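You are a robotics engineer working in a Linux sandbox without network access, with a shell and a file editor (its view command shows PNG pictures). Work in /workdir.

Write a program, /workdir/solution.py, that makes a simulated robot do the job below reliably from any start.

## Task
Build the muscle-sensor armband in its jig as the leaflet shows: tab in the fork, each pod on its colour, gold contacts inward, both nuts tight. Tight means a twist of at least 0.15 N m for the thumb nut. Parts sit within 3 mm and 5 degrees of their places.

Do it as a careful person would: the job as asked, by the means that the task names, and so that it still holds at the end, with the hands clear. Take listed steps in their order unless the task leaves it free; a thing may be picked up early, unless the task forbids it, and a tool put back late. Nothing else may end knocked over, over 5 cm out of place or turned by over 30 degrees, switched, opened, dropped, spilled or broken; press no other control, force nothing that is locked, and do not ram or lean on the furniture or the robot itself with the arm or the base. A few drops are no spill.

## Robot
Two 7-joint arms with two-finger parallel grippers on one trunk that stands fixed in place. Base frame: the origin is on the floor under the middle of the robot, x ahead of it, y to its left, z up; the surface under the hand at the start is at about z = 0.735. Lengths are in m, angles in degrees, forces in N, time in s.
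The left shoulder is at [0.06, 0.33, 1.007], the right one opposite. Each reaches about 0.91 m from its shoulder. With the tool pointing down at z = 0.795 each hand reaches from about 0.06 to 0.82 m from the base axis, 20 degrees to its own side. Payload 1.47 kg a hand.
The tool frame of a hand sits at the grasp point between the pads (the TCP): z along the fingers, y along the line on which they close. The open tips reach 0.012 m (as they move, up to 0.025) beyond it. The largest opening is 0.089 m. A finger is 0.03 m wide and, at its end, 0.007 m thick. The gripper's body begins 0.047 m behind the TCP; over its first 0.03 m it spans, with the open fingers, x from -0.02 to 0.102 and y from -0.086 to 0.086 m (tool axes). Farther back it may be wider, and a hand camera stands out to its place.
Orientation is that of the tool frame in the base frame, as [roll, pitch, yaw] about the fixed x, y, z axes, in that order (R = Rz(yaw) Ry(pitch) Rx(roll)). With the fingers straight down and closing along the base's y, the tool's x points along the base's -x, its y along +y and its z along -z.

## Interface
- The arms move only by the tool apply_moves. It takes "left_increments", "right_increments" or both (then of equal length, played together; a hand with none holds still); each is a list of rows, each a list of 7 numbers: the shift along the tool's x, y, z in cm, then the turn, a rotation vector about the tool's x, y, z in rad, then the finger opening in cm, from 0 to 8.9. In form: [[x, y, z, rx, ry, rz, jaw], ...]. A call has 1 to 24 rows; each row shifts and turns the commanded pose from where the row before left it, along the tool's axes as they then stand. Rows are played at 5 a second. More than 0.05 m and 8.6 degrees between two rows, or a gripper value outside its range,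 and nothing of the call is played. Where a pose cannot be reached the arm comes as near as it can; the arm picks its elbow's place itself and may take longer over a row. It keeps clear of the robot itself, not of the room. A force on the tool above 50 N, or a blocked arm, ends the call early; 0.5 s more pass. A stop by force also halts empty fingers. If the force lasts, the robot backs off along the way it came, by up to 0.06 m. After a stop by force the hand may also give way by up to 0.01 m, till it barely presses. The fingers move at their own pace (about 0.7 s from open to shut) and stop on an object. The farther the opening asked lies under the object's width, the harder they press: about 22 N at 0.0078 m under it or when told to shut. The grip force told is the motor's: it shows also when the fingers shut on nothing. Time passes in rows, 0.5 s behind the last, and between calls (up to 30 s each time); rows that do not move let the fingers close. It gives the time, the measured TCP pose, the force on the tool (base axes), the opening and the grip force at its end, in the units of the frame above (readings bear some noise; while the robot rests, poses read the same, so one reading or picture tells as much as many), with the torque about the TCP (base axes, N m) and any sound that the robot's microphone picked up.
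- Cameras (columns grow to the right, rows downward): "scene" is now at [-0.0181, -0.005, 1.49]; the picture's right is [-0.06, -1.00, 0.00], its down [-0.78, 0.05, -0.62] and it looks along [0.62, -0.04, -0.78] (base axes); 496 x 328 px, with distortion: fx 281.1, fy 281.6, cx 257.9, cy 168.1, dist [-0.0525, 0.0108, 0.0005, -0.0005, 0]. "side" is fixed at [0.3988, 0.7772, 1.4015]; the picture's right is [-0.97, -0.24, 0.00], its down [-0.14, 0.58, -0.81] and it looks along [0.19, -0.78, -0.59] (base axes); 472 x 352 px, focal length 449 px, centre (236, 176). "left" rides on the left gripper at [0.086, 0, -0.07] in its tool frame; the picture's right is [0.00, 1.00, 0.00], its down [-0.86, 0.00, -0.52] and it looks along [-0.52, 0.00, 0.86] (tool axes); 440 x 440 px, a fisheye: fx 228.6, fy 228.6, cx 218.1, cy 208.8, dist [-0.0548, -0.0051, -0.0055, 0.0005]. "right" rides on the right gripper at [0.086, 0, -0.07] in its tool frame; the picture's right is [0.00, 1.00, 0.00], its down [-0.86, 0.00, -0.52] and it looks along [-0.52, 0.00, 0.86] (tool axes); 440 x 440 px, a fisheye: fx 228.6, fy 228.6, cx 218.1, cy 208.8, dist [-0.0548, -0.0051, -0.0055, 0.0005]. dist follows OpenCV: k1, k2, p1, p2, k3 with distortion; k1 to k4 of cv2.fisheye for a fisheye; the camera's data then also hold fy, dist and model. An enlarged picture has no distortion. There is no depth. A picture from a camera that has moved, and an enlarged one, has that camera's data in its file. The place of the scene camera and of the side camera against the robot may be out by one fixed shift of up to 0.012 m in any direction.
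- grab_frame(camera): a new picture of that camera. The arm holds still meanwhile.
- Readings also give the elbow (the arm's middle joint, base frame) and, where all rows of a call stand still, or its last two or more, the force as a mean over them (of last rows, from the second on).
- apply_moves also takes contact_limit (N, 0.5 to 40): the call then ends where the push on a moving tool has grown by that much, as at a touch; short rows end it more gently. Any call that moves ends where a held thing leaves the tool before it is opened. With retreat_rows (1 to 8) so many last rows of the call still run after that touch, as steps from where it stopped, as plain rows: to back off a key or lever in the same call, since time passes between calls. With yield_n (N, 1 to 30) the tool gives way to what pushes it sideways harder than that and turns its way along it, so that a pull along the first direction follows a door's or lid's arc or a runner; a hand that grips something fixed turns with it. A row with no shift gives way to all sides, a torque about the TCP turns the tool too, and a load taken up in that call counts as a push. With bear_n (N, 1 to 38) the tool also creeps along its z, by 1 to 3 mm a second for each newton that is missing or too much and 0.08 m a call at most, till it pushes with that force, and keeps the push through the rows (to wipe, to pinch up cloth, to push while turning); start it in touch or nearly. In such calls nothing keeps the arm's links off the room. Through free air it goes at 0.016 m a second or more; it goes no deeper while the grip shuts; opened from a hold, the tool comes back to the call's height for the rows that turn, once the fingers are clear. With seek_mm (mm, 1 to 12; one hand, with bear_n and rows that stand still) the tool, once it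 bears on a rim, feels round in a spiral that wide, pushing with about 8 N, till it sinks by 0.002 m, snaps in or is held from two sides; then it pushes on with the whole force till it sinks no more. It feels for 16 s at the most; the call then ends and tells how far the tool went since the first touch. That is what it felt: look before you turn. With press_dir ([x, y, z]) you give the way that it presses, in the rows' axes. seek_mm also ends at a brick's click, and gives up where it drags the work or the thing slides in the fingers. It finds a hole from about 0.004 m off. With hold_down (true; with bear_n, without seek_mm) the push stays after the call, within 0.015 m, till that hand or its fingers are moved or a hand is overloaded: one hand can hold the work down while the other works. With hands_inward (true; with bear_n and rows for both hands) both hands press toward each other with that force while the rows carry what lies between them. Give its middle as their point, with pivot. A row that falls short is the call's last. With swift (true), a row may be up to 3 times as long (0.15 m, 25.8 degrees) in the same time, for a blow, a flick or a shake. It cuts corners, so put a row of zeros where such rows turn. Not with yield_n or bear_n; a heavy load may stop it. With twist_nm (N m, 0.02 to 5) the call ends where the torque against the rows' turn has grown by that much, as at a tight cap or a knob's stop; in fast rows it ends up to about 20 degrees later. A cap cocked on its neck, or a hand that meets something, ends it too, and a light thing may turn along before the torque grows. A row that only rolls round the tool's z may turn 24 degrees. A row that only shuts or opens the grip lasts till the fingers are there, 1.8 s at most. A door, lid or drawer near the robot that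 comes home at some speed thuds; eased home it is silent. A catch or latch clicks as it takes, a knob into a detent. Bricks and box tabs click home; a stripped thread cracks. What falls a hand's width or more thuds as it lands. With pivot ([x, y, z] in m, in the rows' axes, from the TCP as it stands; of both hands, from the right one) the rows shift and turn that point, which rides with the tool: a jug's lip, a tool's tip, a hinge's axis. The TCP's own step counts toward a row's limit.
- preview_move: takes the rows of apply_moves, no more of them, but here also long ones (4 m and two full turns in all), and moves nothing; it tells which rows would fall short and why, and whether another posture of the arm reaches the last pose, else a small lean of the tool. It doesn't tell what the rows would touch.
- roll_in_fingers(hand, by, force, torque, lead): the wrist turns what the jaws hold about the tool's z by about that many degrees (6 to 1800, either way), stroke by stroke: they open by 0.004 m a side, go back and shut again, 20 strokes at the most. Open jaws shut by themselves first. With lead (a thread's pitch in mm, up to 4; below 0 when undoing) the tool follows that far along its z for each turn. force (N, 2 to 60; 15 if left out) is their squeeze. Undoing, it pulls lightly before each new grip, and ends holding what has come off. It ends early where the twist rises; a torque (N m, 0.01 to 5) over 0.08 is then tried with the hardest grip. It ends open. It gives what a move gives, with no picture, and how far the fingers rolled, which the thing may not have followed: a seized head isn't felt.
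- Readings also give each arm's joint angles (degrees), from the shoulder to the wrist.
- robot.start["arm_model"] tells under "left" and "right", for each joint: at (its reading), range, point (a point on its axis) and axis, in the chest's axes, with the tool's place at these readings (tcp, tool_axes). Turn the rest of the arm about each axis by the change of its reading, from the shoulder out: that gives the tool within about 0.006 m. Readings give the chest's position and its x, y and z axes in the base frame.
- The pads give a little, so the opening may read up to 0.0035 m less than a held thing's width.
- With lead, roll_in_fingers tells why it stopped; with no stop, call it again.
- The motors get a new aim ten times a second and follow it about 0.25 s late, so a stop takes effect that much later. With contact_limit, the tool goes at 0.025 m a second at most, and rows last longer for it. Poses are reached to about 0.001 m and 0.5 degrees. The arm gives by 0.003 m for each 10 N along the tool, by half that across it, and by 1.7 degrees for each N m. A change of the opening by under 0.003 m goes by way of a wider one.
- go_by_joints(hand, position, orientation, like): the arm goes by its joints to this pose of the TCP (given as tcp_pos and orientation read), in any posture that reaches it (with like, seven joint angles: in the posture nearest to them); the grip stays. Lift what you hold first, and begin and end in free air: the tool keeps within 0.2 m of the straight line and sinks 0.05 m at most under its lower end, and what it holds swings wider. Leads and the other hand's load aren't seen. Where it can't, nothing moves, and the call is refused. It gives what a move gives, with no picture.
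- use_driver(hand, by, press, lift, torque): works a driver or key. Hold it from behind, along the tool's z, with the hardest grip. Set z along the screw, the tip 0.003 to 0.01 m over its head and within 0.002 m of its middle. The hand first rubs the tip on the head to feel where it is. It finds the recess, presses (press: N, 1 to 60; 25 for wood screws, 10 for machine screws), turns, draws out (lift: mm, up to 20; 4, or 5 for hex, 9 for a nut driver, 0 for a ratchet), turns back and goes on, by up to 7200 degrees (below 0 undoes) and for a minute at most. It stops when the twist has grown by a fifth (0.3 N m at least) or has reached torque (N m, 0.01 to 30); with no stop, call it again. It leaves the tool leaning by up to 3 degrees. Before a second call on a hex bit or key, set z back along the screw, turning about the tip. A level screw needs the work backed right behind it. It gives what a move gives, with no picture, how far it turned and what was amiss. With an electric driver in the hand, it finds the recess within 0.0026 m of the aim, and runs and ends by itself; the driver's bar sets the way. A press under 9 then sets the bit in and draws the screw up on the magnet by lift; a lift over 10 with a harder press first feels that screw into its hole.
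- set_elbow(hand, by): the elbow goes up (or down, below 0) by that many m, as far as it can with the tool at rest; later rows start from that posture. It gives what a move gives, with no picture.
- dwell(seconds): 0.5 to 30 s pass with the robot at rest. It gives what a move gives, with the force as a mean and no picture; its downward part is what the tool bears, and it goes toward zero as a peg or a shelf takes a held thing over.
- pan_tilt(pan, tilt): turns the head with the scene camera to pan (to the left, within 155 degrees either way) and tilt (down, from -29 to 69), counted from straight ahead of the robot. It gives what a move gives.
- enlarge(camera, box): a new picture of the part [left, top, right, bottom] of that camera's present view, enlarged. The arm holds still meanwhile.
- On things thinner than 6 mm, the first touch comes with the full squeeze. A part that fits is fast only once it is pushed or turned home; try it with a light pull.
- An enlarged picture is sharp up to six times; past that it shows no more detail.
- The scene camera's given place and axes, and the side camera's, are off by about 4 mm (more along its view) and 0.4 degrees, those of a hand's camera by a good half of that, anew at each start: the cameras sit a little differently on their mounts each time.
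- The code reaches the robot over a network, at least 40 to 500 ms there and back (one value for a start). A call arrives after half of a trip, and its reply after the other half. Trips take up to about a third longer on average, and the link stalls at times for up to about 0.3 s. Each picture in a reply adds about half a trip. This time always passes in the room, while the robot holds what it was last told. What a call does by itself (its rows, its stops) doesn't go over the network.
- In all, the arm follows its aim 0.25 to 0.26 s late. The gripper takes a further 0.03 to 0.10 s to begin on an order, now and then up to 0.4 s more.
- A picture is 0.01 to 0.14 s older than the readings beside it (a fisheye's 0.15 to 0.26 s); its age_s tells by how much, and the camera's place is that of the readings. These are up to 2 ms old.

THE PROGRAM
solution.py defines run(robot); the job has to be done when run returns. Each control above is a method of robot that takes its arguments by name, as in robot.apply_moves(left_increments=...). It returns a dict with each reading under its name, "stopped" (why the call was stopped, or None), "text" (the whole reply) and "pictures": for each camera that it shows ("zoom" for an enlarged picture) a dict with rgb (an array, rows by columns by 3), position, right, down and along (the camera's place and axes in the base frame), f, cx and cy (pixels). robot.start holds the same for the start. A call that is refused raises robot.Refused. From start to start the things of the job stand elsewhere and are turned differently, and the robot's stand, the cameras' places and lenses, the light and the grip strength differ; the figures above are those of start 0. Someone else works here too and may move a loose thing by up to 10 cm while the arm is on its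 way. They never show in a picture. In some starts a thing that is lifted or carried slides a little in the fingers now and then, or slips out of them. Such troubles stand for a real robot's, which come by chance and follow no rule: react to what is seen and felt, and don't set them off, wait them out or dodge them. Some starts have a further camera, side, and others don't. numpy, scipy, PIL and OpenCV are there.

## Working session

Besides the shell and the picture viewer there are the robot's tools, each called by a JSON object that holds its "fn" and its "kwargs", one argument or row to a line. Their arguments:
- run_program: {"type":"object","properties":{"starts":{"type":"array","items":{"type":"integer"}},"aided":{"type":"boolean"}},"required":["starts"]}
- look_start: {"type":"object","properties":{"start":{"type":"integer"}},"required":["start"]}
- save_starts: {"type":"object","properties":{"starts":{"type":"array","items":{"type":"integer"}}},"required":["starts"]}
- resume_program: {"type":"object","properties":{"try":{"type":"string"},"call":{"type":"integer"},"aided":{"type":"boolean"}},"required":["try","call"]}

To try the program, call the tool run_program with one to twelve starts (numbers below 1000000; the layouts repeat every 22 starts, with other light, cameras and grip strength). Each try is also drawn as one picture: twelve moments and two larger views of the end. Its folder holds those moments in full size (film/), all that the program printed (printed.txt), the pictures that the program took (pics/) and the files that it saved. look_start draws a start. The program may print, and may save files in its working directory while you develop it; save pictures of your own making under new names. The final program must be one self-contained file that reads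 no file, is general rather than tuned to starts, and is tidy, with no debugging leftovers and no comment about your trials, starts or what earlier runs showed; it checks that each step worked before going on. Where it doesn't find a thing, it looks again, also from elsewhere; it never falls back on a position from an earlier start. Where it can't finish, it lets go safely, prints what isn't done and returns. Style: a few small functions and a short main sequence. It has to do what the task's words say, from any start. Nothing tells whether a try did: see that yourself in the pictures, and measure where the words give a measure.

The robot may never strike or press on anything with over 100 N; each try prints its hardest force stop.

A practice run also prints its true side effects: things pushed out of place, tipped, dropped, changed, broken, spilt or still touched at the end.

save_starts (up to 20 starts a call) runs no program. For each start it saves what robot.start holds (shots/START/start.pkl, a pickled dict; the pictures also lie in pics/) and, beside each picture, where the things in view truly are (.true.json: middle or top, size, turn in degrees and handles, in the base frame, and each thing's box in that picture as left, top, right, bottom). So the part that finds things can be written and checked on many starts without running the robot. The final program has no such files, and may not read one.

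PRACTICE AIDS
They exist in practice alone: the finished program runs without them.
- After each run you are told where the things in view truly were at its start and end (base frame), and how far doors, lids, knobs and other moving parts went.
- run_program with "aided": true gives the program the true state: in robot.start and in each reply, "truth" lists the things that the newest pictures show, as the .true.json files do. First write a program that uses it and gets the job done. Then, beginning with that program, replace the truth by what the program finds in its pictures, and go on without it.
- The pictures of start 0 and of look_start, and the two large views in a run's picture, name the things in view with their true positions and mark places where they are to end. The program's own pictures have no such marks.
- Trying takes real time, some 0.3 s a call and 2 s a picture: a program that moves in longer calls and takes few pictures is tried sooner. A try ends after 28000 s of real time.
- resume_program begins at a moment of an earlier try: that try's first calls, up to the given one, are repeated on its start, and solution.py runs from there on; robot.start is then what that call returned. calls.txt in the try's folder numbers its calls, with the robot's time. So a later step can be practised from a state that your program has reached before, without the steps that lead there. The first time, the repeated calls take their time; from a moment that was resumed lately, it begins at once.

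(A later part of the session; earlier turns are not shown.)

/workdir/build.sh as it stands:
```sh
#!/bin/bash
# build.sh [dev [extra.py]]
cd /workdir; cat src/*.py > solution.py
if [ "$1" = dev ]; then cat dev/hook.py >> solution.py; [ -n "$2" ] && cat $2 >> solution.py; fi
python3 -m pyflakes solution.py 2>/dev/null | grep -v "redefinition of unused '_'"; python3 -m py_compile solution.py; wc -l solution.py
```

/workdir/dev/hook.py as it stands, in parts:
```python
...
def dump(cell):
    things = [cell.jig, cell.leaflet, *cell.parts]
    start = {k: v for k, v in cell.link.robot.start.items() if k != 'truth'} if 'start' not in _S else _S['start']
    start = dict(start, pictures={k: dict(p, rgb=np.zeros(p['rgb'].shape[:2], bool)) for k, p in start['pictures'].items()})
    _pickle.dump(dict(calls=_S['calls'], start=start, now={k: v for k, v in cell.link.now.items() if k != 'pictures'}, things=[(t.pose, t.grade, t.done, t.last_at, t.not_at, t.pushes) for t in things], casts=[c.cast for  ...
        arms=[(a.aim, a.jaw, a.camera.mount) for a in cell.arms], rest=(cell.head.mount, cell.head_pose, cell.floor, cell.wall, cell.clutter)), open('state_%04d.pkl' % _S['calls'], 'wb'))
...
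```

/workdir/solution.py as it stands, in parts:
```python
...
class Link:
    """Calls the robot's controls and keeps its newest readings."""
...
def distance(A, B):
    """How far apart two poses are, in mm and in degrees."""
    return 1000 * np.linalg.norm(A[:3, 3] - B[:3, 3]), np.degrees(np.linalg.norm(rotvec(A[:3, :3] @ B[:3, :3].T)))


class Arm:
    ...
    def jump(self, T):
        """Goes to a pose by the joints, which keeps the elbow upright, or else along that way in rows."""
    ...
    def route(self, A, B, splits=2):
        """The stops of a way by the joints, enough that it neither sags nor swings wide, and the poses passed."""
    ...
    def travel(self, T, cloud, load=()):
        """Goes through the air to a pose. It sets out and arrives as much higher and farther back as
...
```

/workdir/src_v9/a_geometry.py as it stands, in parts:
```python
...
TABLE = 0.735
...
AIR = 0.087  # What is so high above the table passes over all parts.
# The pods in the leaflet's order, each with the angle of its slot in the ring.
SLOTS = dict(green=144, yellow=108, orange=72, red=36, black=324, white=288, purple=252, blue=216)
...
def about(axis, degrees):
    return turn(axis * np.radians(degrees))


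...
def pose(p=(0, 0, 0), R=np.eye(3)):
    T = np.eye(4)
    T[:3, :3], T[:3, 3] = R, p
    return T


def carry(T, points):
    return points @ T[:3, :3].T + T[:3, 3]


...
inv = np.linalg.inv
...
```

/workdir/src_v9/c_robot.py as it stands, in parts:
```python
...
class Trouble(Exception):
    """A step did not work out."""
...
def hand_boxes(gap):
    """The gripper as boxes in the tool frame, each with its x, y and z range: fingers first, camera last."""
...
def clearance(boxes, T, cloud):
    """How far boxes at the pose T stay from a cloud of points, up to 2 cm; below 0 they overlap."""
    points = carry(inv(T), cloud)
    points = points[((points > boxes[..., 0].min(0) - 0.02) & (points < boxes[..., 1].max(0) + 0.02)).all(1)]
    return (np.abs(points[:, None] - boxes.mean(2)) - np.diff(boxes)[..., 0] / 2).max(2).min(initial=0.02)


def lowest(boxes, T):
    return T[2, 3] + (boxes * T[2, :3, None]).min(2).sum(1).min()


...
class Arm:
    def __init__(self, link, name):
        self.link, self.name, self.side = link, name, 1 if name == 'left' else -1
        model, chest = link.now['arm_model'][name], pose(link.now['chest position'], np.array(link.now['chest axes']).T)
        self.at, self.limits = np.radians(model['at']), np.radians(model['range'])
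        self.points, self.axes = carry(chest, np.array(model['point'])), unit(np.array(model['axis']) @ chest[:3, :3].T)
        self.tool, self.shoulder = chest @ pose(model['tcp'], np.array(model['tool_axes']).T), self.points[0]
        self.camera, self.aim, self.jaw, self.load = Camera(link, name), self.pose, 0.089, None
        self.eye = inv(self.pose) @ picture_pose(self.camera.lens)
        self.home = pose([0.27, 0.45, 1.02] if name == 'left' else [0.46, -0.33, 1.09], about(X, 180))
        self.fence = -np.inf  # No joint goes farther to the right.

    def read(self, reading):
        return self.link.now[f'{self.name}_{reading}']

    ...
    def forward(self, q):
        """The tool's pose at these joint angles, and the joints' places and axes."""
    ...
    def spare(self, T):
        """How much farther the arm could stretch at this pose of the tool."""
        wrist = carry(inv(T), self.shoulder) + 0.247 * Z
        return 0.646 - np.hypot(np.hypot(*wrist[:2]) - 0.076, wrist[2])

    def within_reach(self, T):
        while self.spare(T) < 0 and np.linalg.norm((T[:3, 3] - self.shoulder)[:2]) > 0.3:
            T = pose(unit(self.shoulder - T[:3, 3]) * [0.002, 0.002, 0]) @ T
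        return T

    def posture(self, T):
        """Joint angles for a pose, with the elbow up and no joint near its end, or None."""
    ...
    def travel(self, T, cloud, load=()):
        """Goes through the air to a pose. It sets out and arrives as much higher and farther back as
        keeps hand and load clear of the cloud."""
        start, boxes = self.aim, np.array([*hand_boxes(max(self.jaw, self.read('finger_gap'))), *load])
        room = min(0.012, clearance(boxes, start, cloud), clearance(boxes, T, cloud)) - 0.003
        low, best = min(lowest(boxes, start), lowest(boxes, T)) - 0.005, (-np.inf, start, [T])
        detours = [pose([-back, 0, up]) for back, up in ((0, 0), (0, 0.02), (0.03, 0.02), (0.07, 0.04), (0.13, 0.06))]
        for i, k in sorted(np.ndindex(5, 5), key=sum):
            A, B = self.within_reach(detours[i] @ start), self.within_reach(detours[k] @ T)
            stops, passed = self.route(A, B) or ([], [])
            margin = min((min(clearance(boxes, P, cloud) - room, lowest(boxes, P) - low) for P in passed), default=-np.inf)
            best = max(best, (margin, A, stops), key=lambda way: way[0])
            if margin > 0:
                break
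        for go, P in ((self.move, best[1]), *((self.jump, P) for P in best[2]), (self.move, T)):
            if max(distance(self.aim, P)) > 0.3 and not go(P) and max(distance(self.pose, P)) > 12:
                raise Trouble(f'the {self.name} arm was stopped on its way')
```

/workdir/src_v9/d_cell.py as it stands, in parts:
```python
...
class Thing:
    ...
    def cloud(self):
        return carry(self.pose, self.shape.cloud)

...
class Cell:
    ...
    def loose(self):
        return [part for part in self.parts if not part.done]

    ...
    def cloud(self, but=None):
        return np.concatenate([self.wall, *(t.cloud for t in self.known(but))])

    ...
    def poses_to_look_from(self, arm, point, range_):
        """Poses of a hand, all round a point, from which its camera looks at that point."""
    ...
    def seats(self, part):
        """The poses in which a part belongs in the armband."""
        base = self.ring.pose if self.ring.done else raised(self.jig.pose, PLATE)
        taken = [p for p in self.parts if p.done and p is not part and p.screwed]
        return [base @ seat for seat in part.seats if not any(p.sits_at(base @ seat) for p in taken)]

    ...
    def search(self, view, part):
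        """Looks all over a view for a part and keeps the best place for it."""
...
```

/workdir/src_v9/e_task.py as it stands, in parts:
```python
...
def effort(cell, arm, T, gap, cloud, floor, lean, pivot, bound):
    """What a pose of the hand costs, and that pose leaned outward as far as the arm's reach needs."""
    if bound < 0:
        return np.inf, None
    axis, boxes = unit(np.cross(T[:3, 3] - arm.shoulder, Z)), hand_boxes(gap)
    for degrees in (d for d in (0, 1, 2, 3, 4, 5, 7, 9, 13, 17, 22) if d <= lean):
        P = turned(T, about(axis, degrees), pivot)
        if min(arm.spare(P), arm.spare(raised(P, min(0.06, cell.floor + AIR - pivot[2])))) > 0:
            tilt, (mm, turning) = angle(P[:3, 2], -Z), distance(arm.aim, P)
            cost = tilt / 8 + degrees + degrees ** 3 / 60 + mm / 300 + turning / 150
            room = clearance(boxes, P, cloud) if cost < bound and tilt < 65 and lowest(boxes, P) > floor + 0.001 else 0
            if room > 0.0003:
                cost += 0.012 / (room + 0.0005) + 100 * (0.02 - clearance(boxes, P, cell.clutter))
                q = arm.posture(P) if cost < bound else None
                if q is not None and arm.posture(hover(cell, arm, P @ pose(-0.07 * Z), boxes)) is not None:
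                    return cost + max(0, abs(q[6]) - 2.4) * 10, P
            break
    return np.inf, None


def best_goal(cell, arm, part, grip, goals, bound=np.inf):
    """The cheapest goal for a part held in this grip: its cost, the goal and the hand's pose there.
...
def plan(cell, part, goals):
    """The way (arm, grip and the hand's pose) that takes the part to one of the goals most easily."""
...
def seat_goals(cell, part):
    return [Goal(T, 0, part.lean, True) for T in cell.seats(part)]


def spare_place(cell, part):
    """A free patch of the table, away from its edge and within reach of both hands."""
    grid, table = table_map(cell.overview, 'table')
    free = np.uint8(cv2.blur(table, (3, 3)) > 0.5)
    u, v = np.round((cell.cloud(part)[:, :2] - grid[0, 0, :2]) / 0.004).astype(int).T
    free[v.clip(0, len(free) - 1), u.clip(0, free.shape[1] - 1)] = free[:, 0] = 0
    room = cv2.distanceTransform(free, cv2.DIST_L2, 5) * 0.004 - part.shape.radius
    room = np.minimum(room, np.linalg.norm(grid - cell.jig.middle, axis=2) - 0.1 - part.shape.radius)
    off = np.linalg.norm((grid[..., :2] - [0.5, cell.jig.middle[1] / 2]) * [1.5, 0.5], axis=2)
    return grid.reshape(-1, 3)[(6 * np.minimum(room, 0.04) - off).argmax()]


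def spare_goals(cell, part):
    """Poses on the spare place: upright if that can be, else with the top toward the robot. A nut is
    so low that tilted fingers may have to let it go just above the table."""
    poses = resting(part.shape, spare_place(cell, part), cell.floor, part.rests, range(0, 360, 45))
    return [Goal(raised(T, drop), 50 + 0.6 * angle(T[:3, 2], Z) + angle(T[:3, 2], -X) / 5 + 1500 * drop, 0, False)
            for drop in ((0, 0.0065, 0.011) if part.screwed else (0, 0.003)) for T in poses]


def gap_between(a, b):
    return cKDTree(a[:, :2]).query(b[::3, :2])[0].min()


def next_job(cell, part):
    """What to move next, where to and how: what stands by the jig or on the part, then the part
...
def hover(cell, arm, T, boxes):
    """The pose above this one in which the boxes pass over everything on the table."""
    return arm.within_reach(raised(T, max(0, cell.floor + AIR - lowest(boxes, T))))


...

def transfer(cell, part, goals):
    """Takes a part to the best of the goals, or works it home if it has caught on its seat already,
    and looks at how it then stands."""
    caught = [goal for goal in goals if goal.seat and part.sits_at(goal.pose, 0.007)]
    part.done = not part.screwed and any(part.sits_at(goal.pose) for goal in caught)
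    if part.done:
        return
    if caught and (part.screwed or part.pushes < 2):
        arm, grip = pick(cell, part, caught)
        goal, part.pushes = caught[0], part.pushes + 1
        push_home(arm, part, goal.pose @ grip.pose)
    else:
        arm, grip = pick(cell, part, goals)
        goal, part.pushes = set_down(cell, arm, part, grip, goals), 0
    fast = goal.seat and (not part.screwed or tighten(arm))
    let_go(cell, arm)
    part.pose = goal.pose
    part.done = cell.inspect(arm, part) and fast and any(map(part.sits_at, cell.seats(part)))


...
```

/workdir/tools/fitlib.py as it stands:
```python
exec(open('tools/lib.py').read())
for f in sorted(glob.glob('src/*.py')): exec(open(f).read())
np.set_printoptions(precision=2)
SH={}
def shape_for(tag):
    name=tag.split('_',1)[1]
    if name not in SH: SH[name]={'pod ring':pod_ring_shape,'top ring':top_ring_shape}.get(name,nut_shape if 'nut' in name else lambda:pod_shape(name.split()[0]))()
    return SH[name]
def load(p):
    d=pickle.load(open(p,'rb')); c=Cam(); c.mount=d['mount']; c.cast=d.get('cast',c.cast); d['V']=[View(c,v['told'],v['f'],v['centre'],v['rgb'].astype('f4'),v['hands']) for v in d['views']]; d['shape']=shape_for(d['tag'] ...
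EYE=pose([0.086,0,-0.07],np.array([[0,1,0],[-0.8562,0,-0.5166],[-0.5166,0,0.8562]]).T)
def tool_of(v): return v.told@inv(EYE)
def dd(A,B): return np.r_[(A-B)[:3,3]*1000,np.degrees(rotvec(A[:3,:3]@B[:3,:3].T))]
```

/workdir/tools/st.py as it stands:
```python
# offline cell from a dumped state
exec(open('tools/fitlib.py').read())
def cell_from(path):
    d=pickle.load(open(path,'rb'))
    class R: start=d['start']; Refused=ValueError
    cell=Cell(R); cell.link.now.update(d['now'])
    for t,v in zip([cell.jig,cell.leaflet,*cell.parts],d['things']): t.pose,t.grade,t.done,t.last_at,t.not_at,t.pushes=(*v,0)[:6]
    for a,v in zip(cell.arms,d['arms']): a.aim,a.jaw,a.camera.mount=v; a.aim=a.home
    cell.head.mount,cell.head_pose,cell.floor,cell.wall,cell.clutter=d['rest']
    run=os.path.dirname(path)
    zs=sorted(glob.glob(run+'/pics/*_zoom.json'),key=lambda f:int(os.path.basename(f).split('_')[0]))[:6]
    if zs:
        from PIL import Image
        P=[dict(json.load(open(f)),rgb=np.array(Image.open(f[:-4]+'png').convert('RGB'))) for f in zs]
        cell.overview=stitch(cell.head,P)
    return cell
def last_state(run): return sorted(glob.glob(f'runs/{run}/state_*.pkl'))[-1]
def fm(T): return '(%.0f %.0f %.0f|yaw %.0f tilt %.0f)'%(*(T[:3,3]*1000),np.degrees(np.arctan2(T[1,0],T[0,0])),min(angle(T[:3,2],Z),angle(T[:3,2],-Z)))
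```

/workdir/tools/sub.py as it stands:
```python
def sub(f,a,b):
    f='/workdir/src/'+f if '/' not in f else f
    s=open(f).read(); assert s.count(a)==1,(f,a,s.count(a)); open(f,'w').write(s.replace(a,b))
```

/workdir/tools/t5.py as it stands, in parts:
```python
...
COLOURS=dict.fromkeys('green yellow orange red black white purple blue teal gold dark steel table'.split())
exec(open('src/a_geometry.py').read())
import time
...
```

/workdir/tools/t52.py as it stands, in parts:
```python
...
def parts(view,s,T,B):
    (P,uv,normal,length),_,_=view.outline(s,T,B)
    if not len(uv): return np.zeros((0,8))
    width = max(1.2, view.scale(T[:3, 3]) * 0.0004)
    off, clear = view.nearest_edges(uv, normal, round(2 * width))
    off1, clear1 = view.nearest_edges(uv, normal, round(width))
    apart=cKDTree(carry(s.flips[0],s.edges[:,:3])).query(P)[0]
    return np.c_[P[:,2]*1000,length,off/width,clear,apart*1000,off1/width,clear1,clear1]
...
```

```bash
cd /workdir && ls -d runs/02[5-8]_* | tr '\n' ' '; cat > tools/t70.py <<'E'
exec(open('tools/st.py').read())
np.set_printoptions(suppress=True,precision=3,linewidth=200)
import sys
def setup(run,jig,k,xy,yaw):
    cell=cell_from(last_state(run))
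    cell.arms[1].fence=min(cell.wall[0,1]+0.1,cell.arms[1].shoulder[1]-0.01)
    lf=inv(cell.jig.pose)@cell.leaflet.pose
    cell.jig.pose=pose([*jig,TABLE],about(Z,-90)); cell.leaflet.pose=cell.jig.pose@lf
    for p in cell.parts: p.pose=None;p.done=False
    for p in cell.parts[:k]: p.pose=cell.seats(p)[0];p.done=True
    p=cell.parts[k]; p.pose=pose([*xy,TABLE],about(Z,yaw)); return cell,p
out=[]
if __name__=='__main__':
  for jig,k,xy,yaw in (((.655,.1),8,(.472,-.255),42),((.655,.1),3,(.441,-.27),45)):
    cell,p=setup('028_start24',jig,k,xy,yaw)
    arm,grip,T=plan(cell,p,seat_goals(cell,p)+spare_goals(cell,p))
    H=hover(cell,arm,T@pose(-.07*Z),hand_boxes(grip.width))
    print(p.name,'wall',cell.wall[0,1],arm.name,fm(T),fm(H),np.degrees(arm.posture(H)).round(),np.degrees(arm.posture(T)).round())
    print(arm.forward(arm.posture(H))[1].round(3).tolist())
    out.append((arm.name,H,T))
  print(np.degrees(arm.limits).round().tolist())
  pickle.dump(out,open('/tmp/cross.pkl','wb'))
E
OMP_NUM_THREADS=1 python tools/t70.py
```

```text
runs/025_start10 runs/025_start11 runs/025_start12 runs/025_start13 runs/025_start14 runs/025_start15 runs/025_start16 runs/025_start9 runs/026_start11 runs/027_start17 runs/027_start18 runs/027_start19 runs/027_start20 runs/027_start21 runs/027_start29 runs/027_start32 runs/027_start33 runs/027_start35 runs/027_start38 runs/028_start22 runs/028_start23 runs/028_start24 runs/028_start25 runs/028_start31 runs/028_start34 runs/028_start36 runs/028_start37 runs/028_start43 runs/028_start54 runs/028_start55 runs/028_start57 blue pod wall -0.44199999999999995 left (476 -253 785|yaw 42 tilt 0) (474 -251 855|yaw 42 tilt 0) [55. 64.  0. 36.  0. 80. 97.] [55. 68.  0. 42.  0. 71. 97.]
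[[0.06, 0.33, 1.007], [0.06, 0.33, 1.007], [0.213, 0.115, 1.133], [0.227, 0.096, 1.086], [0.43, -0.189, 1.102], [0.43, -0.189, 1.102], [0.474, -0.251, 1.005]]
orange pod wall -0.44199999999999995 left (444 -268 785|yaw 45 tilt 0) (444 -268 855|yaw 45 tilt 0) [ 57.  62.   0.  40.   0.  78. 102.] [ 57.  65.   0.  47.   0.  69. 102.]
[[0.06, 0.33, 1.007], [0.06, 0.33, 1.007], [0.2, 0.112, 1.144], [0.213, 0.092, 1.098], [0.403, -0.204, 1.102], [0.403, -0.204, 1.102], [0.444, -0.268, 1.005]]
[[-175.0, 175.0], [-116.0, 118.0], [-175.0, 175.0], [-3.0, 181.0], [-175.0, 175.0], [-95.0, 178.0], [-175.0, 175.0]]
```

```bash
cd /workdir && cat > dev/probe_cross.py <<'E'


def run(robot):
    np.set_printoptions(suppress=True, precision=2, linewidth=200)
    link = Link(robot); arms = [Arm(link, n) for n in ('left', 'right')]
    def short(t): return ' / '.join(l for l in t.split('\n') if not l.startswith(('left_', 'right_', 'chest', 'head', 'time')))[:330]
    for a in arms: a.jump(a.home)
    def go(a, T):
        q = a.posture(T)
        try:
            robot_reply = link('go_by_joints', hand=a.name, position=T[:3, 3].tolist(), orientation=Rotation.from_matrix(T[:3, :3]).as_euler('xyz', degrees=True).tolist(), like=np.degrees(q).tolist())
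            a.aim = T
            return 'ok' if not robot_reply['stopped'] else robot_reply['stopped']
        except Trouble as e: return str(e)[25:]
    f = open('probe.txt', 'w')
    a = arms[0]
    H = pose([0.474, -0.251, 0.855], about(Z, 42) @ about(X, 180))
    print('direct', go(a, H), file=f)
    stops, passed = a.route(a.home, H)
    print('stops', [s[:3, 3] for s in stops], file=f)
    for s in stops:
        r = go(a, s); print('stop', r, a.read('joint angles'), file=f)
        if r != 'ok':
            print(a.jump(s), a.pose[:3, 3], distance(a.pose, s), a.read('joint angles'), short(link.now['text']), file=f)
    a.travel(a.home, np.zeros((0, 3)))
    for a in arms:
        for reach in (0.45, 0.55, 0.65, 0.72):
            for az in range(35, 76, 5):
                d = about(Z, -a.side * az)
                T = pose(np.r_[(a.shoulder + d @ X * reach)[:2], 0.87], d @ about(X, 180))
                q = a.posture(T)
                if q is None: continue
                r = go(a, T); p = ''
                if r == 'ok':
                    p = short(robot.preview_move(**{a.name + '_increments': [[0, 0, 4.5, 0, 0, 0, 8]] * 2})['text'])
                print(a.name, reach, az, T[:2, 3], np.degrees(q).round(), r, np.round(a.read('joint angles')) if r == 'ok' else '', p, file=f, flush=True)
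                if r != 'ok': break
        a.travel(a.home, np.zeros((0, 3)))
E
cat src/*.py dev/probe_cross.py > solution.py
```

```text
(no output)
```

{"fn": "run_program", "kwargs": {
  "starts": [26],
  "aided": true
}}

```text
start 26: the program ran to its end; ended at 123 s after 122 calls; force stops 0; side effects: none; picture: runs/030_start26/film.png
truly, at the start (base frame, m): pod ring middle [0.623, 0.282, 0.768], turned -69.0 degrees; top ring middle [0.641, -0.061, 0.74], turned -153.0 degrees; sensor pod middle [0.766, 0.001, 0.762], turned -124.0 degrees; sensor pod middle [0.632, -0.291, 0.762], turned -75.0 degrees; sensor pod middle [0.561, 0.069, 0.77], turned -147.0 degrees; sensor pod middle [0.704, 0.494, 0.762], turned -147.0 degrees; sensor pod middle [0.472, -0.255, 0.762], turned 42.0 degrees; sensor pod middle [0.5, 0.203, 0.762], turned -113.0 degrees; sensor pod middle [0.691, 0.103, 0.77], turned 126.0 degrees; sensor pod middle [0.606, -0.353, 0.762], turned -37.0 degrees; thumb nut middle [0.813, -0.261, 0.742], turned 151.0 degrees; thumb nut middle [0.474, -0.123, 0.742], turned 140.0 degrees
truly, at the end (base frame, m): pod ring middle [0.623, 0.282, 0.768], turned -69.0 degrees; top ring middle [0.641, -0.061, 0.74], turned -153.0 degrees; sensor pod middle [0.766, 0.001, 0.762], turned -124.0 degrees; sensor pod middle [0.632, -0.291, 0.762], turned -75.0 degrees; sensor pod middle [0.561, 0.069, 0.77], turned -147.0 degrees; sensor pod middle [0.704, 0.494, 0.762], turned -147.0 degrees; sensor pod middle [0.472, -0.255, 0.762], turned 42.0 degrees; sensor pod middle [0.5, 0.203, 0.762], turned -113.0 degrees; sensor pod middle [0.691, 0.103, 0.77], turned 126.0 degrees; sensor pod middle [0.606, -0.353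, 0.762], turned -37.0 degrees; thumb nut middle [0.813, -0.261, 0.742], turned 151.0 degrees; thumb nut middle [0.474, -0.123, 0.742], turned 140.0 degrees
```

```bash
cd /workdir; cut -c1-420 runs/030_start26/probe.txt | head -8; tail -n +5 runs/030_start26/probe.txt | cut -c1-200
```

```text
direct  it found no way there; nothing moved
stops [array([0.38, 0.09, 0.93]), array([ 0.47, -0.25,  0.85])]
stop ok [35.7, -11.7, 1.9, 135.1, 0.3, 56.5, 58.8]
stop  it found no way there; nothing moved [35.7, -11.7, 1.9, 135.1, 0.3, 56.5, 58.8]
False [ 0.49 -0.21  0.89] (np.float64(57.76019390549172), np.float64(3.2030354810755344)) [49.4, 51.5, 4.6, 52.8, -3.7, 76.0, 92.0] left hand out of reach, approached as far as the arm can: row 3 (row 3: the arm would meet the other arm; short by 0.004 m and 0.0 degrees) / left joints allow a turn about the tool's z of: [60.0, -90.0]
left 0.45 35 [0.43 0.07] [ 35.   4.   0. 130.   0.  47.  -0.] ok [ 28.   4.   7. 130.  -0.  46.   0.] every row is in reach
left 0.45 40 [0.4  0.04] [ 40.   4.   0. 130.   0.  47.  -0.] ok [ 30.   4.  10. 129.  -1.  47.   1.] every row is in reach
left 0.45 45 [0.38 0.01] [ 45.   4.   0. 130.   0.  47.  -0.] ok [ 33.   4.  12. 129.  -1.  47.   1.] every row is in reach
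False [ 0.49 -0.21  0.89] (np.float64(57.76019390549172), np.float64(3.2030354810755344)) [49.4, 51.5, 4.6, 52.8, -3.7, 76.0, 92.0] left hand out of reach, approached as far as the arm can: row 3 (row
left 0.45 35 [0.43 0.07] [ 35.   4.   0. 130.   0.  47.  -0.] ok [ 28.   4.   7. 130.  -0.  46.   0.] every row is in reach
left 0.45 40 [0.4  0.04] [ 40.   4.   0. 130.   0.  47.  -0.] ok [ 30.   4.  10. 129.  -1.  47.   1.] every row is in reach
left 0.45 45 [0.38 0.01] [ 45.   4.   0. 130.   0.  47.  -0.] ok [ 33.   4.  12. 129.  -1.  47.   1.] every row is in reach
left 0.45 50 [ 0.35 -0.01] [ 50.   4.   0. 130.   0.  47.  -0.] ok [ 49.   4.   1. 130.  -0.  47.   0.] every row is in reach
left 0.45 55 [ 0.32 -0.04] [ 55.   4.   0. 130.   0.  47.  -0.] ok [ 52.   4.   4. 130.  -1.  47.   1.] every row is in reach
left 0.45 60 [ 0.28 -0.06] [ 60.   4.   0. 130.   0.  47.  -0.] ok [ 54.   4.   6. 130.  -1.  47.   0.] every row is in reach
left 0.45 65 [ 0.25 -0.08] [ 65.   4.   0. 130.   0.  47.  -0.] ok [ 56.   4.   9. 130.  -1.  47.   1.] every row is in reach
left 0.45 70 [ 0.21 -0.09] [ 70.   4.   0. 130.   0.  47.  -0.] ok [ 58.   4.  12. 130.  -1.  47.   0.] every row is in reach
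left 0.45 75 [ 0.18 -0.1 ] [ 75.   4.   0. 130.   0.  47.  -0.] ok [ 61.   4.  14. 130.  -1.  47.   1.] every row is in reach
left 0.55 35 [0.51 0.01] [ 35.  21.   0. 106.   0.  53.  -0.] ok [ 35.  21.   1. 106.  -0.  53.   0.] every row is in reach
left 0.55 40 [ 0.48 -0.02] [ 40.  21.   0. 106.   0.  53.  -0.] ok [ 37.  21.   3. 106.  -1.  53.   1.] every row is in reach
left 0.55 45 [ 0.45 -0.06] [ 45.  21.   0. 106.   0.  53.  -0.] ok [ 44.  21.   1. 106.  -0.  53.   0.] every row is in reach
left 0.55 50 [ 0.41 -0.09] [ 50.  21.   0. 106.   0.  53.  -0.] ok [ 47.  21.   4. 106.  -1.  53.   1.] every row is in reach
left 0.55 55 [ 0.38 -0.12] [ 55.  21.   0. 106.   0.  53.  -0.] ok [ 55.  21.   0. 106.  -0.  53.   0.] every row is in reach
left 0.55 60 [ 0.33 -0.15] [ 60.  21.   0. 106.   0.  53.  -0.] ok [ 57.  21.   3. 106.  -1.  53.   1.] every row is in reach
left 0.55 65 [ 0.29 -0.17] [ 65.  21.   0. 106.   0.  53.  -0.] ok [ 63.  21.   2. 106.  -1.  53.   1.] every row is in reach
left 0.55 70 [ 0.25 -0.19] [ 70.  21.   0. 106.   0.  53.  -0.] ok [ 71.  21.  -1. 106.   0.  53.   0.] every row is in reach
left 0.55 75 [ 0.2 -0.2] [ 75.  21.   0. 106.   0.  53.  -0.] ok [ 73.  21.   2. 106.  -1.  53.   0.] every row is in reach
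left 0.65 35 [ 0.59 -0.04] [35. 41.  0. 75.  0. 64. -0.] ok [34. 41.  1. 74. -1. 65.  0.] every row is in reach
left 0.65 40 [ 0.56 -0.09] [40. 41.  0. 75.  0. 64. -0.] ok [38. 41.  3. 75. -2. 64.  1.] every row is in reach
left 0.65 45 [ 0.52 -0.13] [45. 41.  0. 75.  0. 64. -0.] ok [45. 41. -0. 75.  0. 64. -0.] every row is in reach
left 0.65 50 [ 0.48 -0.17] [50. 41.  0. 75.  0. 64. -0.] ok [49. 41.  1. 75. -1. 64.  0.] every row is in reach
left 0.65 55 [ 0.43 -0.2 ] [55. 41.  0. 75.  0. 64. -0.] ok [53. 41.  3. 75. -2. 64.  1.] every row is in reach
left 0.65 60 [ 0.38 -0.23] [60. 41.  0. 75.  0. 64. -0.] ok [59. 41.  2. 75. -1. 64.  0.] every row is in reach
left 0.65 65 [ 0.33 -0.26] [65. 41.  0. 75.  0. 64. -0.] ok [64. 41.  1. 75. -1. 64.  0.] every row is in reach
left 0.65 70 [ 0.28 -0.28] [70. 41.  0. 75.  0. 64. -0.] ok [70. 41. -0. 75.  0. 64. -0.] every row is in reach
left 0.65 75 [ 0.23 -0.3 ] [75. 41.  0. 75.  0. 64. -0.] ok [74. 41.  2. 75. -1. 64.  0.] every row is in reach
right 0.45 35 [ 0.43 -0.07] [ 35.   4.   0. 130.  -0.  47.  -0.] ok [ 26.   4.  10. 130.  -1.  46.   1.] every row is in reach
right 0.45 40 [ 0.4  -0.04] [ 40.   4.   0. 130.  -0.  47.  -0.] ok [ 28.   4.  12. 130.  -1.  47.   1.] every row is in reach
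right 0.45 45 [ 0.38 -0.01] [ 45.   4.   0. 130.  -0.  47.  -0.] ok [ 43.   4.   2. 130.   0.  47.  -0.] every row is in reach
right 0.45 50 [0.35 0.01] [ 50.   4.   0. 130.  -0.  47.  -0.] ok [ 45.   4.   5. 130.  -1.  46.   1.] every row is in reach
right 0.45 55 [0.32 0.04] [ 55.   4.   0. 130.  -0.  47.  -0.] ok [ 47.   4.   8. 130.  -1.  46.   1.] every row is in reach
right 0.45 60 [0.29 0.06] [ 60.   4.   0. 130.  -0.  47.  -0.] ok [ 50.   4.  10. 130.  -1.  46.   1.] every row is in reach
right 0.45 65 [0.25 0.08] [ 65.   4.   0. 130.  -0.  47.  -0.] ok [ 65.   4.   0. 130.   0.  46.   0.] every row is in reach
right 0.45 70 [0.21 0.09] [ 70.   4.   0. 130.  -0.  47.  -0.] ok [ 67.   4.   3. 129.  -0.  47.   0.] every row is in reach
right 0.45 75 [0.18 0.1 ] [ 75.   4.   0. 130.  -0.  47.  -0.] ok [ 69.   4.   6. 129.  -0.  47.   0.] every row is in reach
right 0.55 35 [ 0.51 -0.01] [ 35.  21.   0. 106.  -0.  53.  -0.] ok [ 35.  21.   0. 106.  -0.  53.   0.] every row is in reach
right 0.55 40 [0.48 0.02] [ 40.  21.   0. 106.  -0.  53.  -0.] ok [ 38.  21.   3. 106.  -1.  53.   1.] every row is in reach
right 0.55 45 [0.45 0.06] [ 45.  21.   0. 106.  -0.  53.  -0.] ok [ 44.  21.   1. 106.  -0.  53.   0.] every row is in reach
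right 0.55 50 [0.41 0.09] [ 50.  21.   0. 106.  -0.  53.  -0.] ok [ 47.  21.   3. 106.  -2.  53.   1.] every row is in reach
right 0.55 55 [0.38 0.12] [ 55.  21.   0. 106.  -0.  53.  -0.] ok [ 54.  21.   1. 106.  -0.  53.   0.] every row is in reach
right 0.55 60 [0.34 0.15] [ 60.  21.   0. 106.  -0.  53.  -0.] ok [ 57.  21.   3. 106.  -1.  53.   1.] every row is in reach
right 0.55 65 [0.29 0.17] [ 65.  21.   0. 106.  -0.  53.  -0.] ok [ 63.  21.   2. 106.  -1.  52.   1.] every row is in reach
right 0.55 70 [0.25 0.19] [ 70.  21.   0. 106.  -0.  53.  -0.] ok [ 71.  21.  -2. 106.   1.  53.  -0.] every row is in reach
right 0.55 75 [0.2 0.2] [ 75.  21.   0. 106.  -0.  53.  -0.] ok [ 74.  21.   1. 106.  -0.  53.   0.] every row is in reach
right 0.65 35 [0.59 0.04] [35. 41.  0. 75. -0. 64. -0.] ok [35. 41.  0. 74. -0. 65.  0.] every row is in reach
right 0.65 40 [0.56 0.09] [40. 41.  0. 75. -0. 64. -0.] ok [38. 41.  2. 75. -2. 64.  1.] every row is in reach
right 0.65 45 [0.52 0.13] [45. 41.  0. 75. -0. 64. -0.] ok [44. 41.  1. 75. -1. 64.  0.] every row is in reach
right 0.65 50 [0.48 0.17] [50. 41.  0. 75. -0. 64. -0.] ok [48. 41.  3. 75. -2. 64.  1.] every row is in reach
right 0.65 55 [0.43 0.2 ] [55. 41.  0. 75. -0. 64. -0.] ok [54. 41.  0. 75. -0. 64.  0.] every row is in reach
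right 0.65 60 [0.39 0.23] [60. 41.  0. 75. -0. 64. -0.] ok [58. 41.  3. 75. -2. 64.  1.] every row is in reach
right 0.65 65 [0.33 0.26] [65. 41.  0. 75. -0. 64. -0.] ok [64. 40.  2. 75. -1. 64.  1.] every row is in reach
right 0.65 70 [0.28 0.28] [70. 41.  0. 75. -0. 64. -0.] ok [70. 41.  0. 75. -0. 64.  0.] every row is in reach
right 0.65 75 [0.23 0.3 ] [75. 41.  0. 75. -0. 64. -0.] ok [73. 41.  2. 75. -2. 64.  1.] every row is in reach
```

```bash
cd /workdir && python - <<'E'
exec(open('/workdir/tools/sub.py').read())
sub('a_geometry.py', "# The pods in the leaflet's order", "PARKED = {1: (0.27, 0.45, 1.02), -1: (0.46, -0.33, 1.09)}  # Where the left and the right hand wait.\n# The pods in the leaflet's order")
sub('c_robot.py', """        self.home = pose([0.27, 0.45, 1.02] if name == 'left' else [0.46, -0.33, 1.09], about(X, 180))
        self.fence = -np.inf  # No joint goes farther to the right.
""", """        self.home = pose(PARKED[self.side], about(X, 180))
        self.fence = -np.inf  # No joint goes farther to the right.
        self.unreached = []  # The places that the hand has failed to get to since a part was last moved.
""")
sub('c_robot.py', """    def within_reach(self, T):
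""", """    def crowds(self, T):
        \"\"\"Whether hand or wrist, at this pose of the tool, come too near the other hand where that waits.\"\"\"
        hand = carry(T, np.outer([0, -0.12, -0.25], Z))
        return np.linalg.norm((hand - PARKED[-self.side])[:, :2], axis=1).min() < 0.19

    def within_reach(self, T):
""")
sub('c_robot.py', """                raise Trouble(f'the {self.name} arm was stopped on its way')
""", """                self.unreached.append(T[:2, 3])
                raise Trouble(f'the {self.name} arm was stopped on its way')
""")
sub('d_cell.py', """            if arm.spare(T) > 0.01 and lowest(hand_boxes(0.089), T) > self.floor + 0.095 \\""",
 """            if arm.spare(T) > 0.01 and not arm.crowds(T) and lowest(hand_boxes(0.089), T) > self.floor + 0.095 \\""")
sub('e_task.py', "    if bound < 0:\n", "    if bound < 0 or arm.crowds(T):\n")
sub('e_task.py', """            room = clearance(boxes, P, cloud) if cost""", """            cost += 40 * sum(np.linalg.norm(P[:2, 3] - place) < 0.08 for place in arm.unreached)
            room = clearance(boxes, P, cloud) if cost""")
sub('e_task.py', """    transfer(cell, part, goals)


def run""", """    transfer(cell, part, goals)
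    for arm in cell.arms:
        arm.unreached.clear()


def run""")
E
./build.sh; head -5 tools/fitlib.py; grep -n "^def pose" -A6 solution.py
cat > tools/t71.py <<'E'
__name__='x'
exec(open('tools/t70.py').read())
import time
cases=[((.655,.1),8,(.472,-.255),42),((.655,.1),3,(.441,-.27),45),((.705,.05),3,(.458,-.226),-107),((.655,.15),9,(.5,-.2),10),((.705,.05),9,(.47,-.15),10),((.655,.1),10,(.474,-.123),140),((.655,.1),10,(.43,-.231),65),((.655,-.1),5,(.42,.3),20)]
for jig,k,xy,yaw in cases[int(sys.argv[1])::4]:
    cell,p=setup('028_start24',jig,k,xy,yaw); t=time.time(); s=''
    for hop in range(3):
        goals=seat_goals(cell,p)+spare_goals(cell,p)
        way=plan(cell,p,goals)
        if not way: s+=' NONE'; break
        arm,grip,T=way; _,g,_=best_goal(cell,arm,p,grip,goals)
        s+=' | %s %s -> %s'%(arm.name,fm(T),'SEAT' if g.seat else fm(g.pose))
        if g.seat: break
        p.pose=g.pose
    print(p.name,xy,s,'%.0fs'%(time.time()-t))
if sys.argv[1]=='0':
    Arm.crowds=lambda s,T:False
    cell,p=setup('028_start24',*cases[0])
    for n in range(3):
        arm,grip,T=plan(cell,p,seat_goals(cell,p)+spare_goals(cell,p)); print('unreached',n,arm.name,fm(T)); cell.arms[0].unreached.append(T[:2,3])
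if sys.argv[1]=='1':
    for jig in ((.655,-.1),(.655,-.15),(.655,.15),(.705,.05),(.705,-.1)):
        cell,p=setup('028_start24',jig,0,(.5,.3),0)
        n=[len(list(cell.poses_to_look_from(a,cell.jig.middle,.26))) for a in cell.arms]
        c=Arm.crowds; Arm.crowds=lambda s,T:False
        print(jig,n,[len(list(cell.poses_to_look_from(a,cell.jig.middle,.26))) for a in cell.arms], spare_place(cell,cell.parts[1]), spare_place(cell,cell.top)); Arm.crowds=c
E
for i in 0 1 2 3; do OMP_NUM_THREADS=1 python tools/t71.py $i > /tmp/t71_$i.txt 2>&1 & done; wait; cat /tmp/t71_?.txt
```

```text
1499 solution.py
exec(open('tools/lib.py').read())
for f in sorted(glob.glob('src/*.py')): exec(open(f).read())
np.set_printoptions(precision=2)
SH={}
def shape_for(tag):
62:def pose(p=(0, 0, 0), R=np.eye(3)):
63-    T = np.eye(4)
64-    T[:3, :3], T[:3, 3] = R, p
65-    return T
66-
67-
68-def carry(T, points):
blue pod (0.472, -0.255)  | right (473 -255 786|yaw 42 tilt 15) -> SEAT 3s
top ring (0.47, -0.15)  | right (495 -197 762|yaw 28 tilt 0) -> SEAT 1s
unreached 0 left (476 -253 785|yaw 42 tilt 0)
unreached 1 right (473 -255 786|yaw 42 tilt 15)
unreached 2 right (473 -255 786|yaw 42 tilt 15)
orange pod (0.441, -0.27)  | right (447 -265 783|yaw 45 tilt 15) -> SEAT 3s
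first nut (0.474, -0.123)  | right (474 -123 764|yaw -10 tilt 0) -> SEAT 3s
(0.655, -0.1) [22, 30] [22, 30] [ 0.486 -0.162  0.735] [ 0.45  -0.194  0.735]
(0.655, -0.15) [16, 32] [16, 32] [ 0.486 -0.162  0.735] [ 0.446 -0.194  0.735]
(0.655, 0.15) [32, 16] [32, 16] [ 0.502 -0.158  0.735] [ 0.51  -0.194  0.735]
(0.705, 0.05) [24, 19] [24, 19] [ 0.502 -0.158  0.735] [ 0.51  -0.194  0.735]
(0.705, -0.1) [13, 27] [13, 27] [ 0.502 -0.158  0.735] [ 0.498 -0.198  0.735]
orange pod (0.458, -0.226)  | right (453 -238 793|yaw 73 tilt 15) -> SEAT 3s
first nut (0.43, -0.231)  | right (430 -231 764|yaw 5 tilt 0) -> SEAT 1s
top ring (0.5, -0.2)  | right (548 -223 762|yaw 64 tilt 0) -> SEAT 1s
black pod (0.42, 0.3)  | right (420 299 785|yaw 20 tilt 2) -> SEAT 2s
```

```bash
cd /workdir && python - <<'E'
import re,glob,numpy as np
rows=[];sp=[]
for f in glob.glob('runs/02[5-8]_*/log.txt'):
    best={}
    for l in open(f):
        m=re.search(r'move \d+ (left|right) \d+ .*?\((-?[\d.]+) (-?[\d.]+) (-?[\d.]+)\|yaw (-?[\d.]+) tilt ([\d.]+)',l)
        if m:
            x,y,z,yaw,t=map(float,m.groups()[1:]); p=(460,-330) if m[1]=='left' else (270,450)
            d=np.hypot(x-p[0],y-p[1])
            if d<best.get(m[1],(230,))[0]: best[m[1]]=(round(d),f[5:16],m[1],x,y,z,yaw,t,'STOP' in l)
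        m=re.search(r'RESULT (.*) not seated \((-?[\d.]+) (-?[\d.]+)',l)
        if m: sp.append((round(np.hypot(float(m[2])-460,float(m[3])+330)),f[5:16],m[1]))
    rows+=best.values()
for r in sorted(rows)[:16]: print(r)
print(len(sp),sorted(sp)[:12])
E
```

```text
(103, '025_start16', 'left', 497.4, -234.3, 854.3, 71.4, 0.0, False)
(104, '027_start38', 'left', 497.8, -233.0, 855.2, 71.1, 0.2, False)
(109, '027_start20', 'left', 472.5, -221.5, 854.3, -44.4, 0.2, False)
(154, '027_start35', 'left', 480.9, -177.6, 857.2, -77.4, 0.1, False)
(154, '028_start57', 'left', 481.9, -177.3, 856.1, -78.1, 0.2, False)
(155, '025_start13', 'left', 479.6, -176.2, 853.5, -78.3, 0.6, False)
(178, '028_start23', 'left', 447.5, -152.7, 854.7, 43.4, 0.3, False)
(183, '027_start19', 'left', 526.8, -159.8, 855.9, 44.7, 0.0, False)
(211, '028_start24', 'left', 485.3, -121.0, 846.8, 13.8, 0.1, False)
(212, '027_start18', 'left', 548.0, -137.2, 852.1, -36.1, 30.4, False)
(212, '028_start31', 'left', 413.1, -122.9, 852.5, -76.8, 30.0, False)
(212, '028_start55', 'left', 436.9, -119.2, 854.2, -22.6, 0.4, False)
(215, '027_start33', 'left', 437.4, -116.5, 855.5, -22.9, 0.2, False)
(217, '026_start11', 'left', 435.8, -114.7, 854.1, -22.8, 0.3, False)
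(229, '025_start10', 'left', 447.4, -101.2, 852.2, 0.0, 1.9, False)
157 [(144, '027_start20', 'blue pod'), (199, '025_start16', 'yellow pod'), (200, '027_start19', 'blue pod'), (202, '027_start18', 'black pod'), (215, '027_start17', 'purple pod'), (222, '025_start9/', 'blue pod'), (223, '028_start31', 'blue pod'), (263, '028_start34', 'yellow pod'), (266, '028_start34', 'white pod'), (273, '027_start32', 'black pod'), (274, '025_start10', 'black pod'), (277, '028_start23', 'purple pod')]
```

```bash
cd /workdir && python - <<'E'
exec(open('/workdir/tools/sub.py').read())
sub('c_robot.py', ".min() < 0.19", ".min() < 0.16")
sub('e_task.py', """    room = np.minimum(room, np.linalg.norm(grid - cell.jig.middle, axis=2) - 0.1 - part.shape.radius)
""", """    for point, berth in ((cell.jig.middle, 0.1), (PARKED[1], 0.14), (PARKED[-1], 0.14)):
        room = np.minimum(room, np.linalg.norm((grid - point)[..., :2], axis=2) - berth - part.shape.radius)
""")
E
./build.sh
cat > tools/t72.py <<'E'
exec(open('tools/st.py').read())
import sys
new=spare_place
src=open('src_v9/e_task.py').read(); i=src.index('def spare_place'); exec(src[i:src.index('def spare_goals')]); old=spare_place; spare_place=new
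for run in sorted(glob.glob('runs/02[78]_*'))[int(sys.argv[1])::4]:
    st=sorted(glob.glob(run+'/state_*.pkl'))
    for s in st[1:7:2]:
        cell=cell_from(s); cell.arms[1].fence=min(cell.wall[0,1]+0.1,cell.arms[1].shoulder[1]-0.01)
        p=cell.pods[-1]; a,b=old(cell,p),new(cell,p)
        if np.linalg.norm(a-b)>0.006: print(s[5:],a[:2],b[:2],'gap %.3f %.3f'%(gap_between(cell.cloud(p),a[None]),gap_between(cell.cloud(p),b[None])))
    cell=cell_from(st[1]); cell.arms[1].fence=min(cell.wall[0,1]+0.1,cell.arms[1].shoulder[1]-0.01)
    if cell.loose[0].pose is not None:
        m,_,w=next_job(cell,cell.loose[0]); print(run[5:],m.name,w[0].name,end='; ')
E
for i in 0 1 2 3; do OMP_NUM_THREADS=1 python tools/t71.py $i > /tmp/t71_$i.txt 2>&1 & OMP_NUM_THREADS=1 timeout 120 python tools/t72.py $i > /tmp/t72_$i.txt 2>&1 & done; wait; cat /tmp/t71_?.txt /tmp/t72_?.txt
```

```text
1500 solution.py
blue pod (0.472, -0.255)  | right (473 -255 786|yaw 42 tilt 15) -> SEAT 5s
top ring (0.47, -0.15)  | right (495 -197 762|yaw 28 tilt 0) -> SEAT 1s
unreached 0 left (476 -253 785|yaw 42 tilt 0)
unreached 1 right (473 -255 786|yaw 42 tilt 15)
unreached 2 right (473 -255 786|yaw 42 tilt 15)
orange pod (0.441, -0.27)  | right (447 -265 783|yaw 45 tilt 15) -> SEAT 2s
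first nut (0.474, -0.123)  | right (474 -123 764|yaw -10 tilt 0) -> SEAT 7s
(0.655, -0.1) [22, 30] [22, 30] [ 0.418 -0.126  0.735] [ 0.378 -0.05   0.735]
(0.655, -0.15) [16, 32] [16, 32] [0.562 0.03  0.735] [ 0.378 -0.054  0.735]
(0.655, 0.15) [32, 16] [32, 16] [ 0.558 -0.082  0.735] [ 0.378 -0.05   0.735]
(0.705, 0.05) [24, 19] [24, 19] [ 0.542 -0.134  0.735] [ 0.378 -0.05   0.735]
(0.705, -0.1) [13, 27] [13, 27] [ 0.538 -0.138  0.735] [ 0.378 -0.05   0.735]
orange pod (0.458, -0.226)  | right (453 -238 793|yaw 73 tilt 15) -> SEAT 6s
first nut (0.43, -0.231)  | right (430 -231 764|yaw 5 tilt 0) -> SEAT 3s
top ring (0.5, -0.2)  | right (548 -223 762|yaw 64 tilt 0) -> SEAT 1s
black pod (0.42, 0.3)  | right (420 299 785|yaw 20 tilt 2) -> SEAT 5s
027_start17 pod ring left; 027_start21 pod ring left; 027_start35 white pod left; 028_start24 black pod left; 028_start36 white pod left; 028_start55 orange pod left; 027_start18 pod ring left; 027_start29/state_0274.pkl [ 0.5  -0.28] [ 0.4  -0.03] gap 0.069 0.069
027_start29 yellow pod right; 027_start38/state_0122.pkl [ 0.5  -0.13] [0.48 0.21] gap 0.070 0.068
027_start38/state_0190.pkl [ 0.5  -0.13] [0.49 0.21] gap 0.070 0.068
027_start38/state_0265.pkl [ 0.5  -0.13] [0.49 0.21] gap 0.070 0.068
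027_start38 pod ring left; 028_start25 pod ring left; 028_start37/state_0211.pkl [ 0.45 -0.13] [0.46 0.15] gap 0.068 0.070
028_start37 green pod left; 028_start57 white pod left; 027_start19 white pod right; 027_start32 black pod left; 028_start22 yellow pod right; 028_start31 red pod right; 028_start43 pod ring left; 027_start20/state_0117.pkl [ 0.5  -0.19] [ 0.58 -0.05] gap 0.069 0.073
027_start20 pod ring left; 027_start33 orange pod left; 028_start23 purple pod left; 028_start34 red pod left; 028_start54 black pod left; 
```

```bash
cd /workdir && ./build.sh && cp -r src src_v10 && cp solution.py solution_v10.py && md5sum solution.py && diff solution_v9.py solution.py | grep -c '^[<>]'
```

```text
1500 solution.py
be12808f3b183439a59d839e1357ac8d  solution.py
20
```

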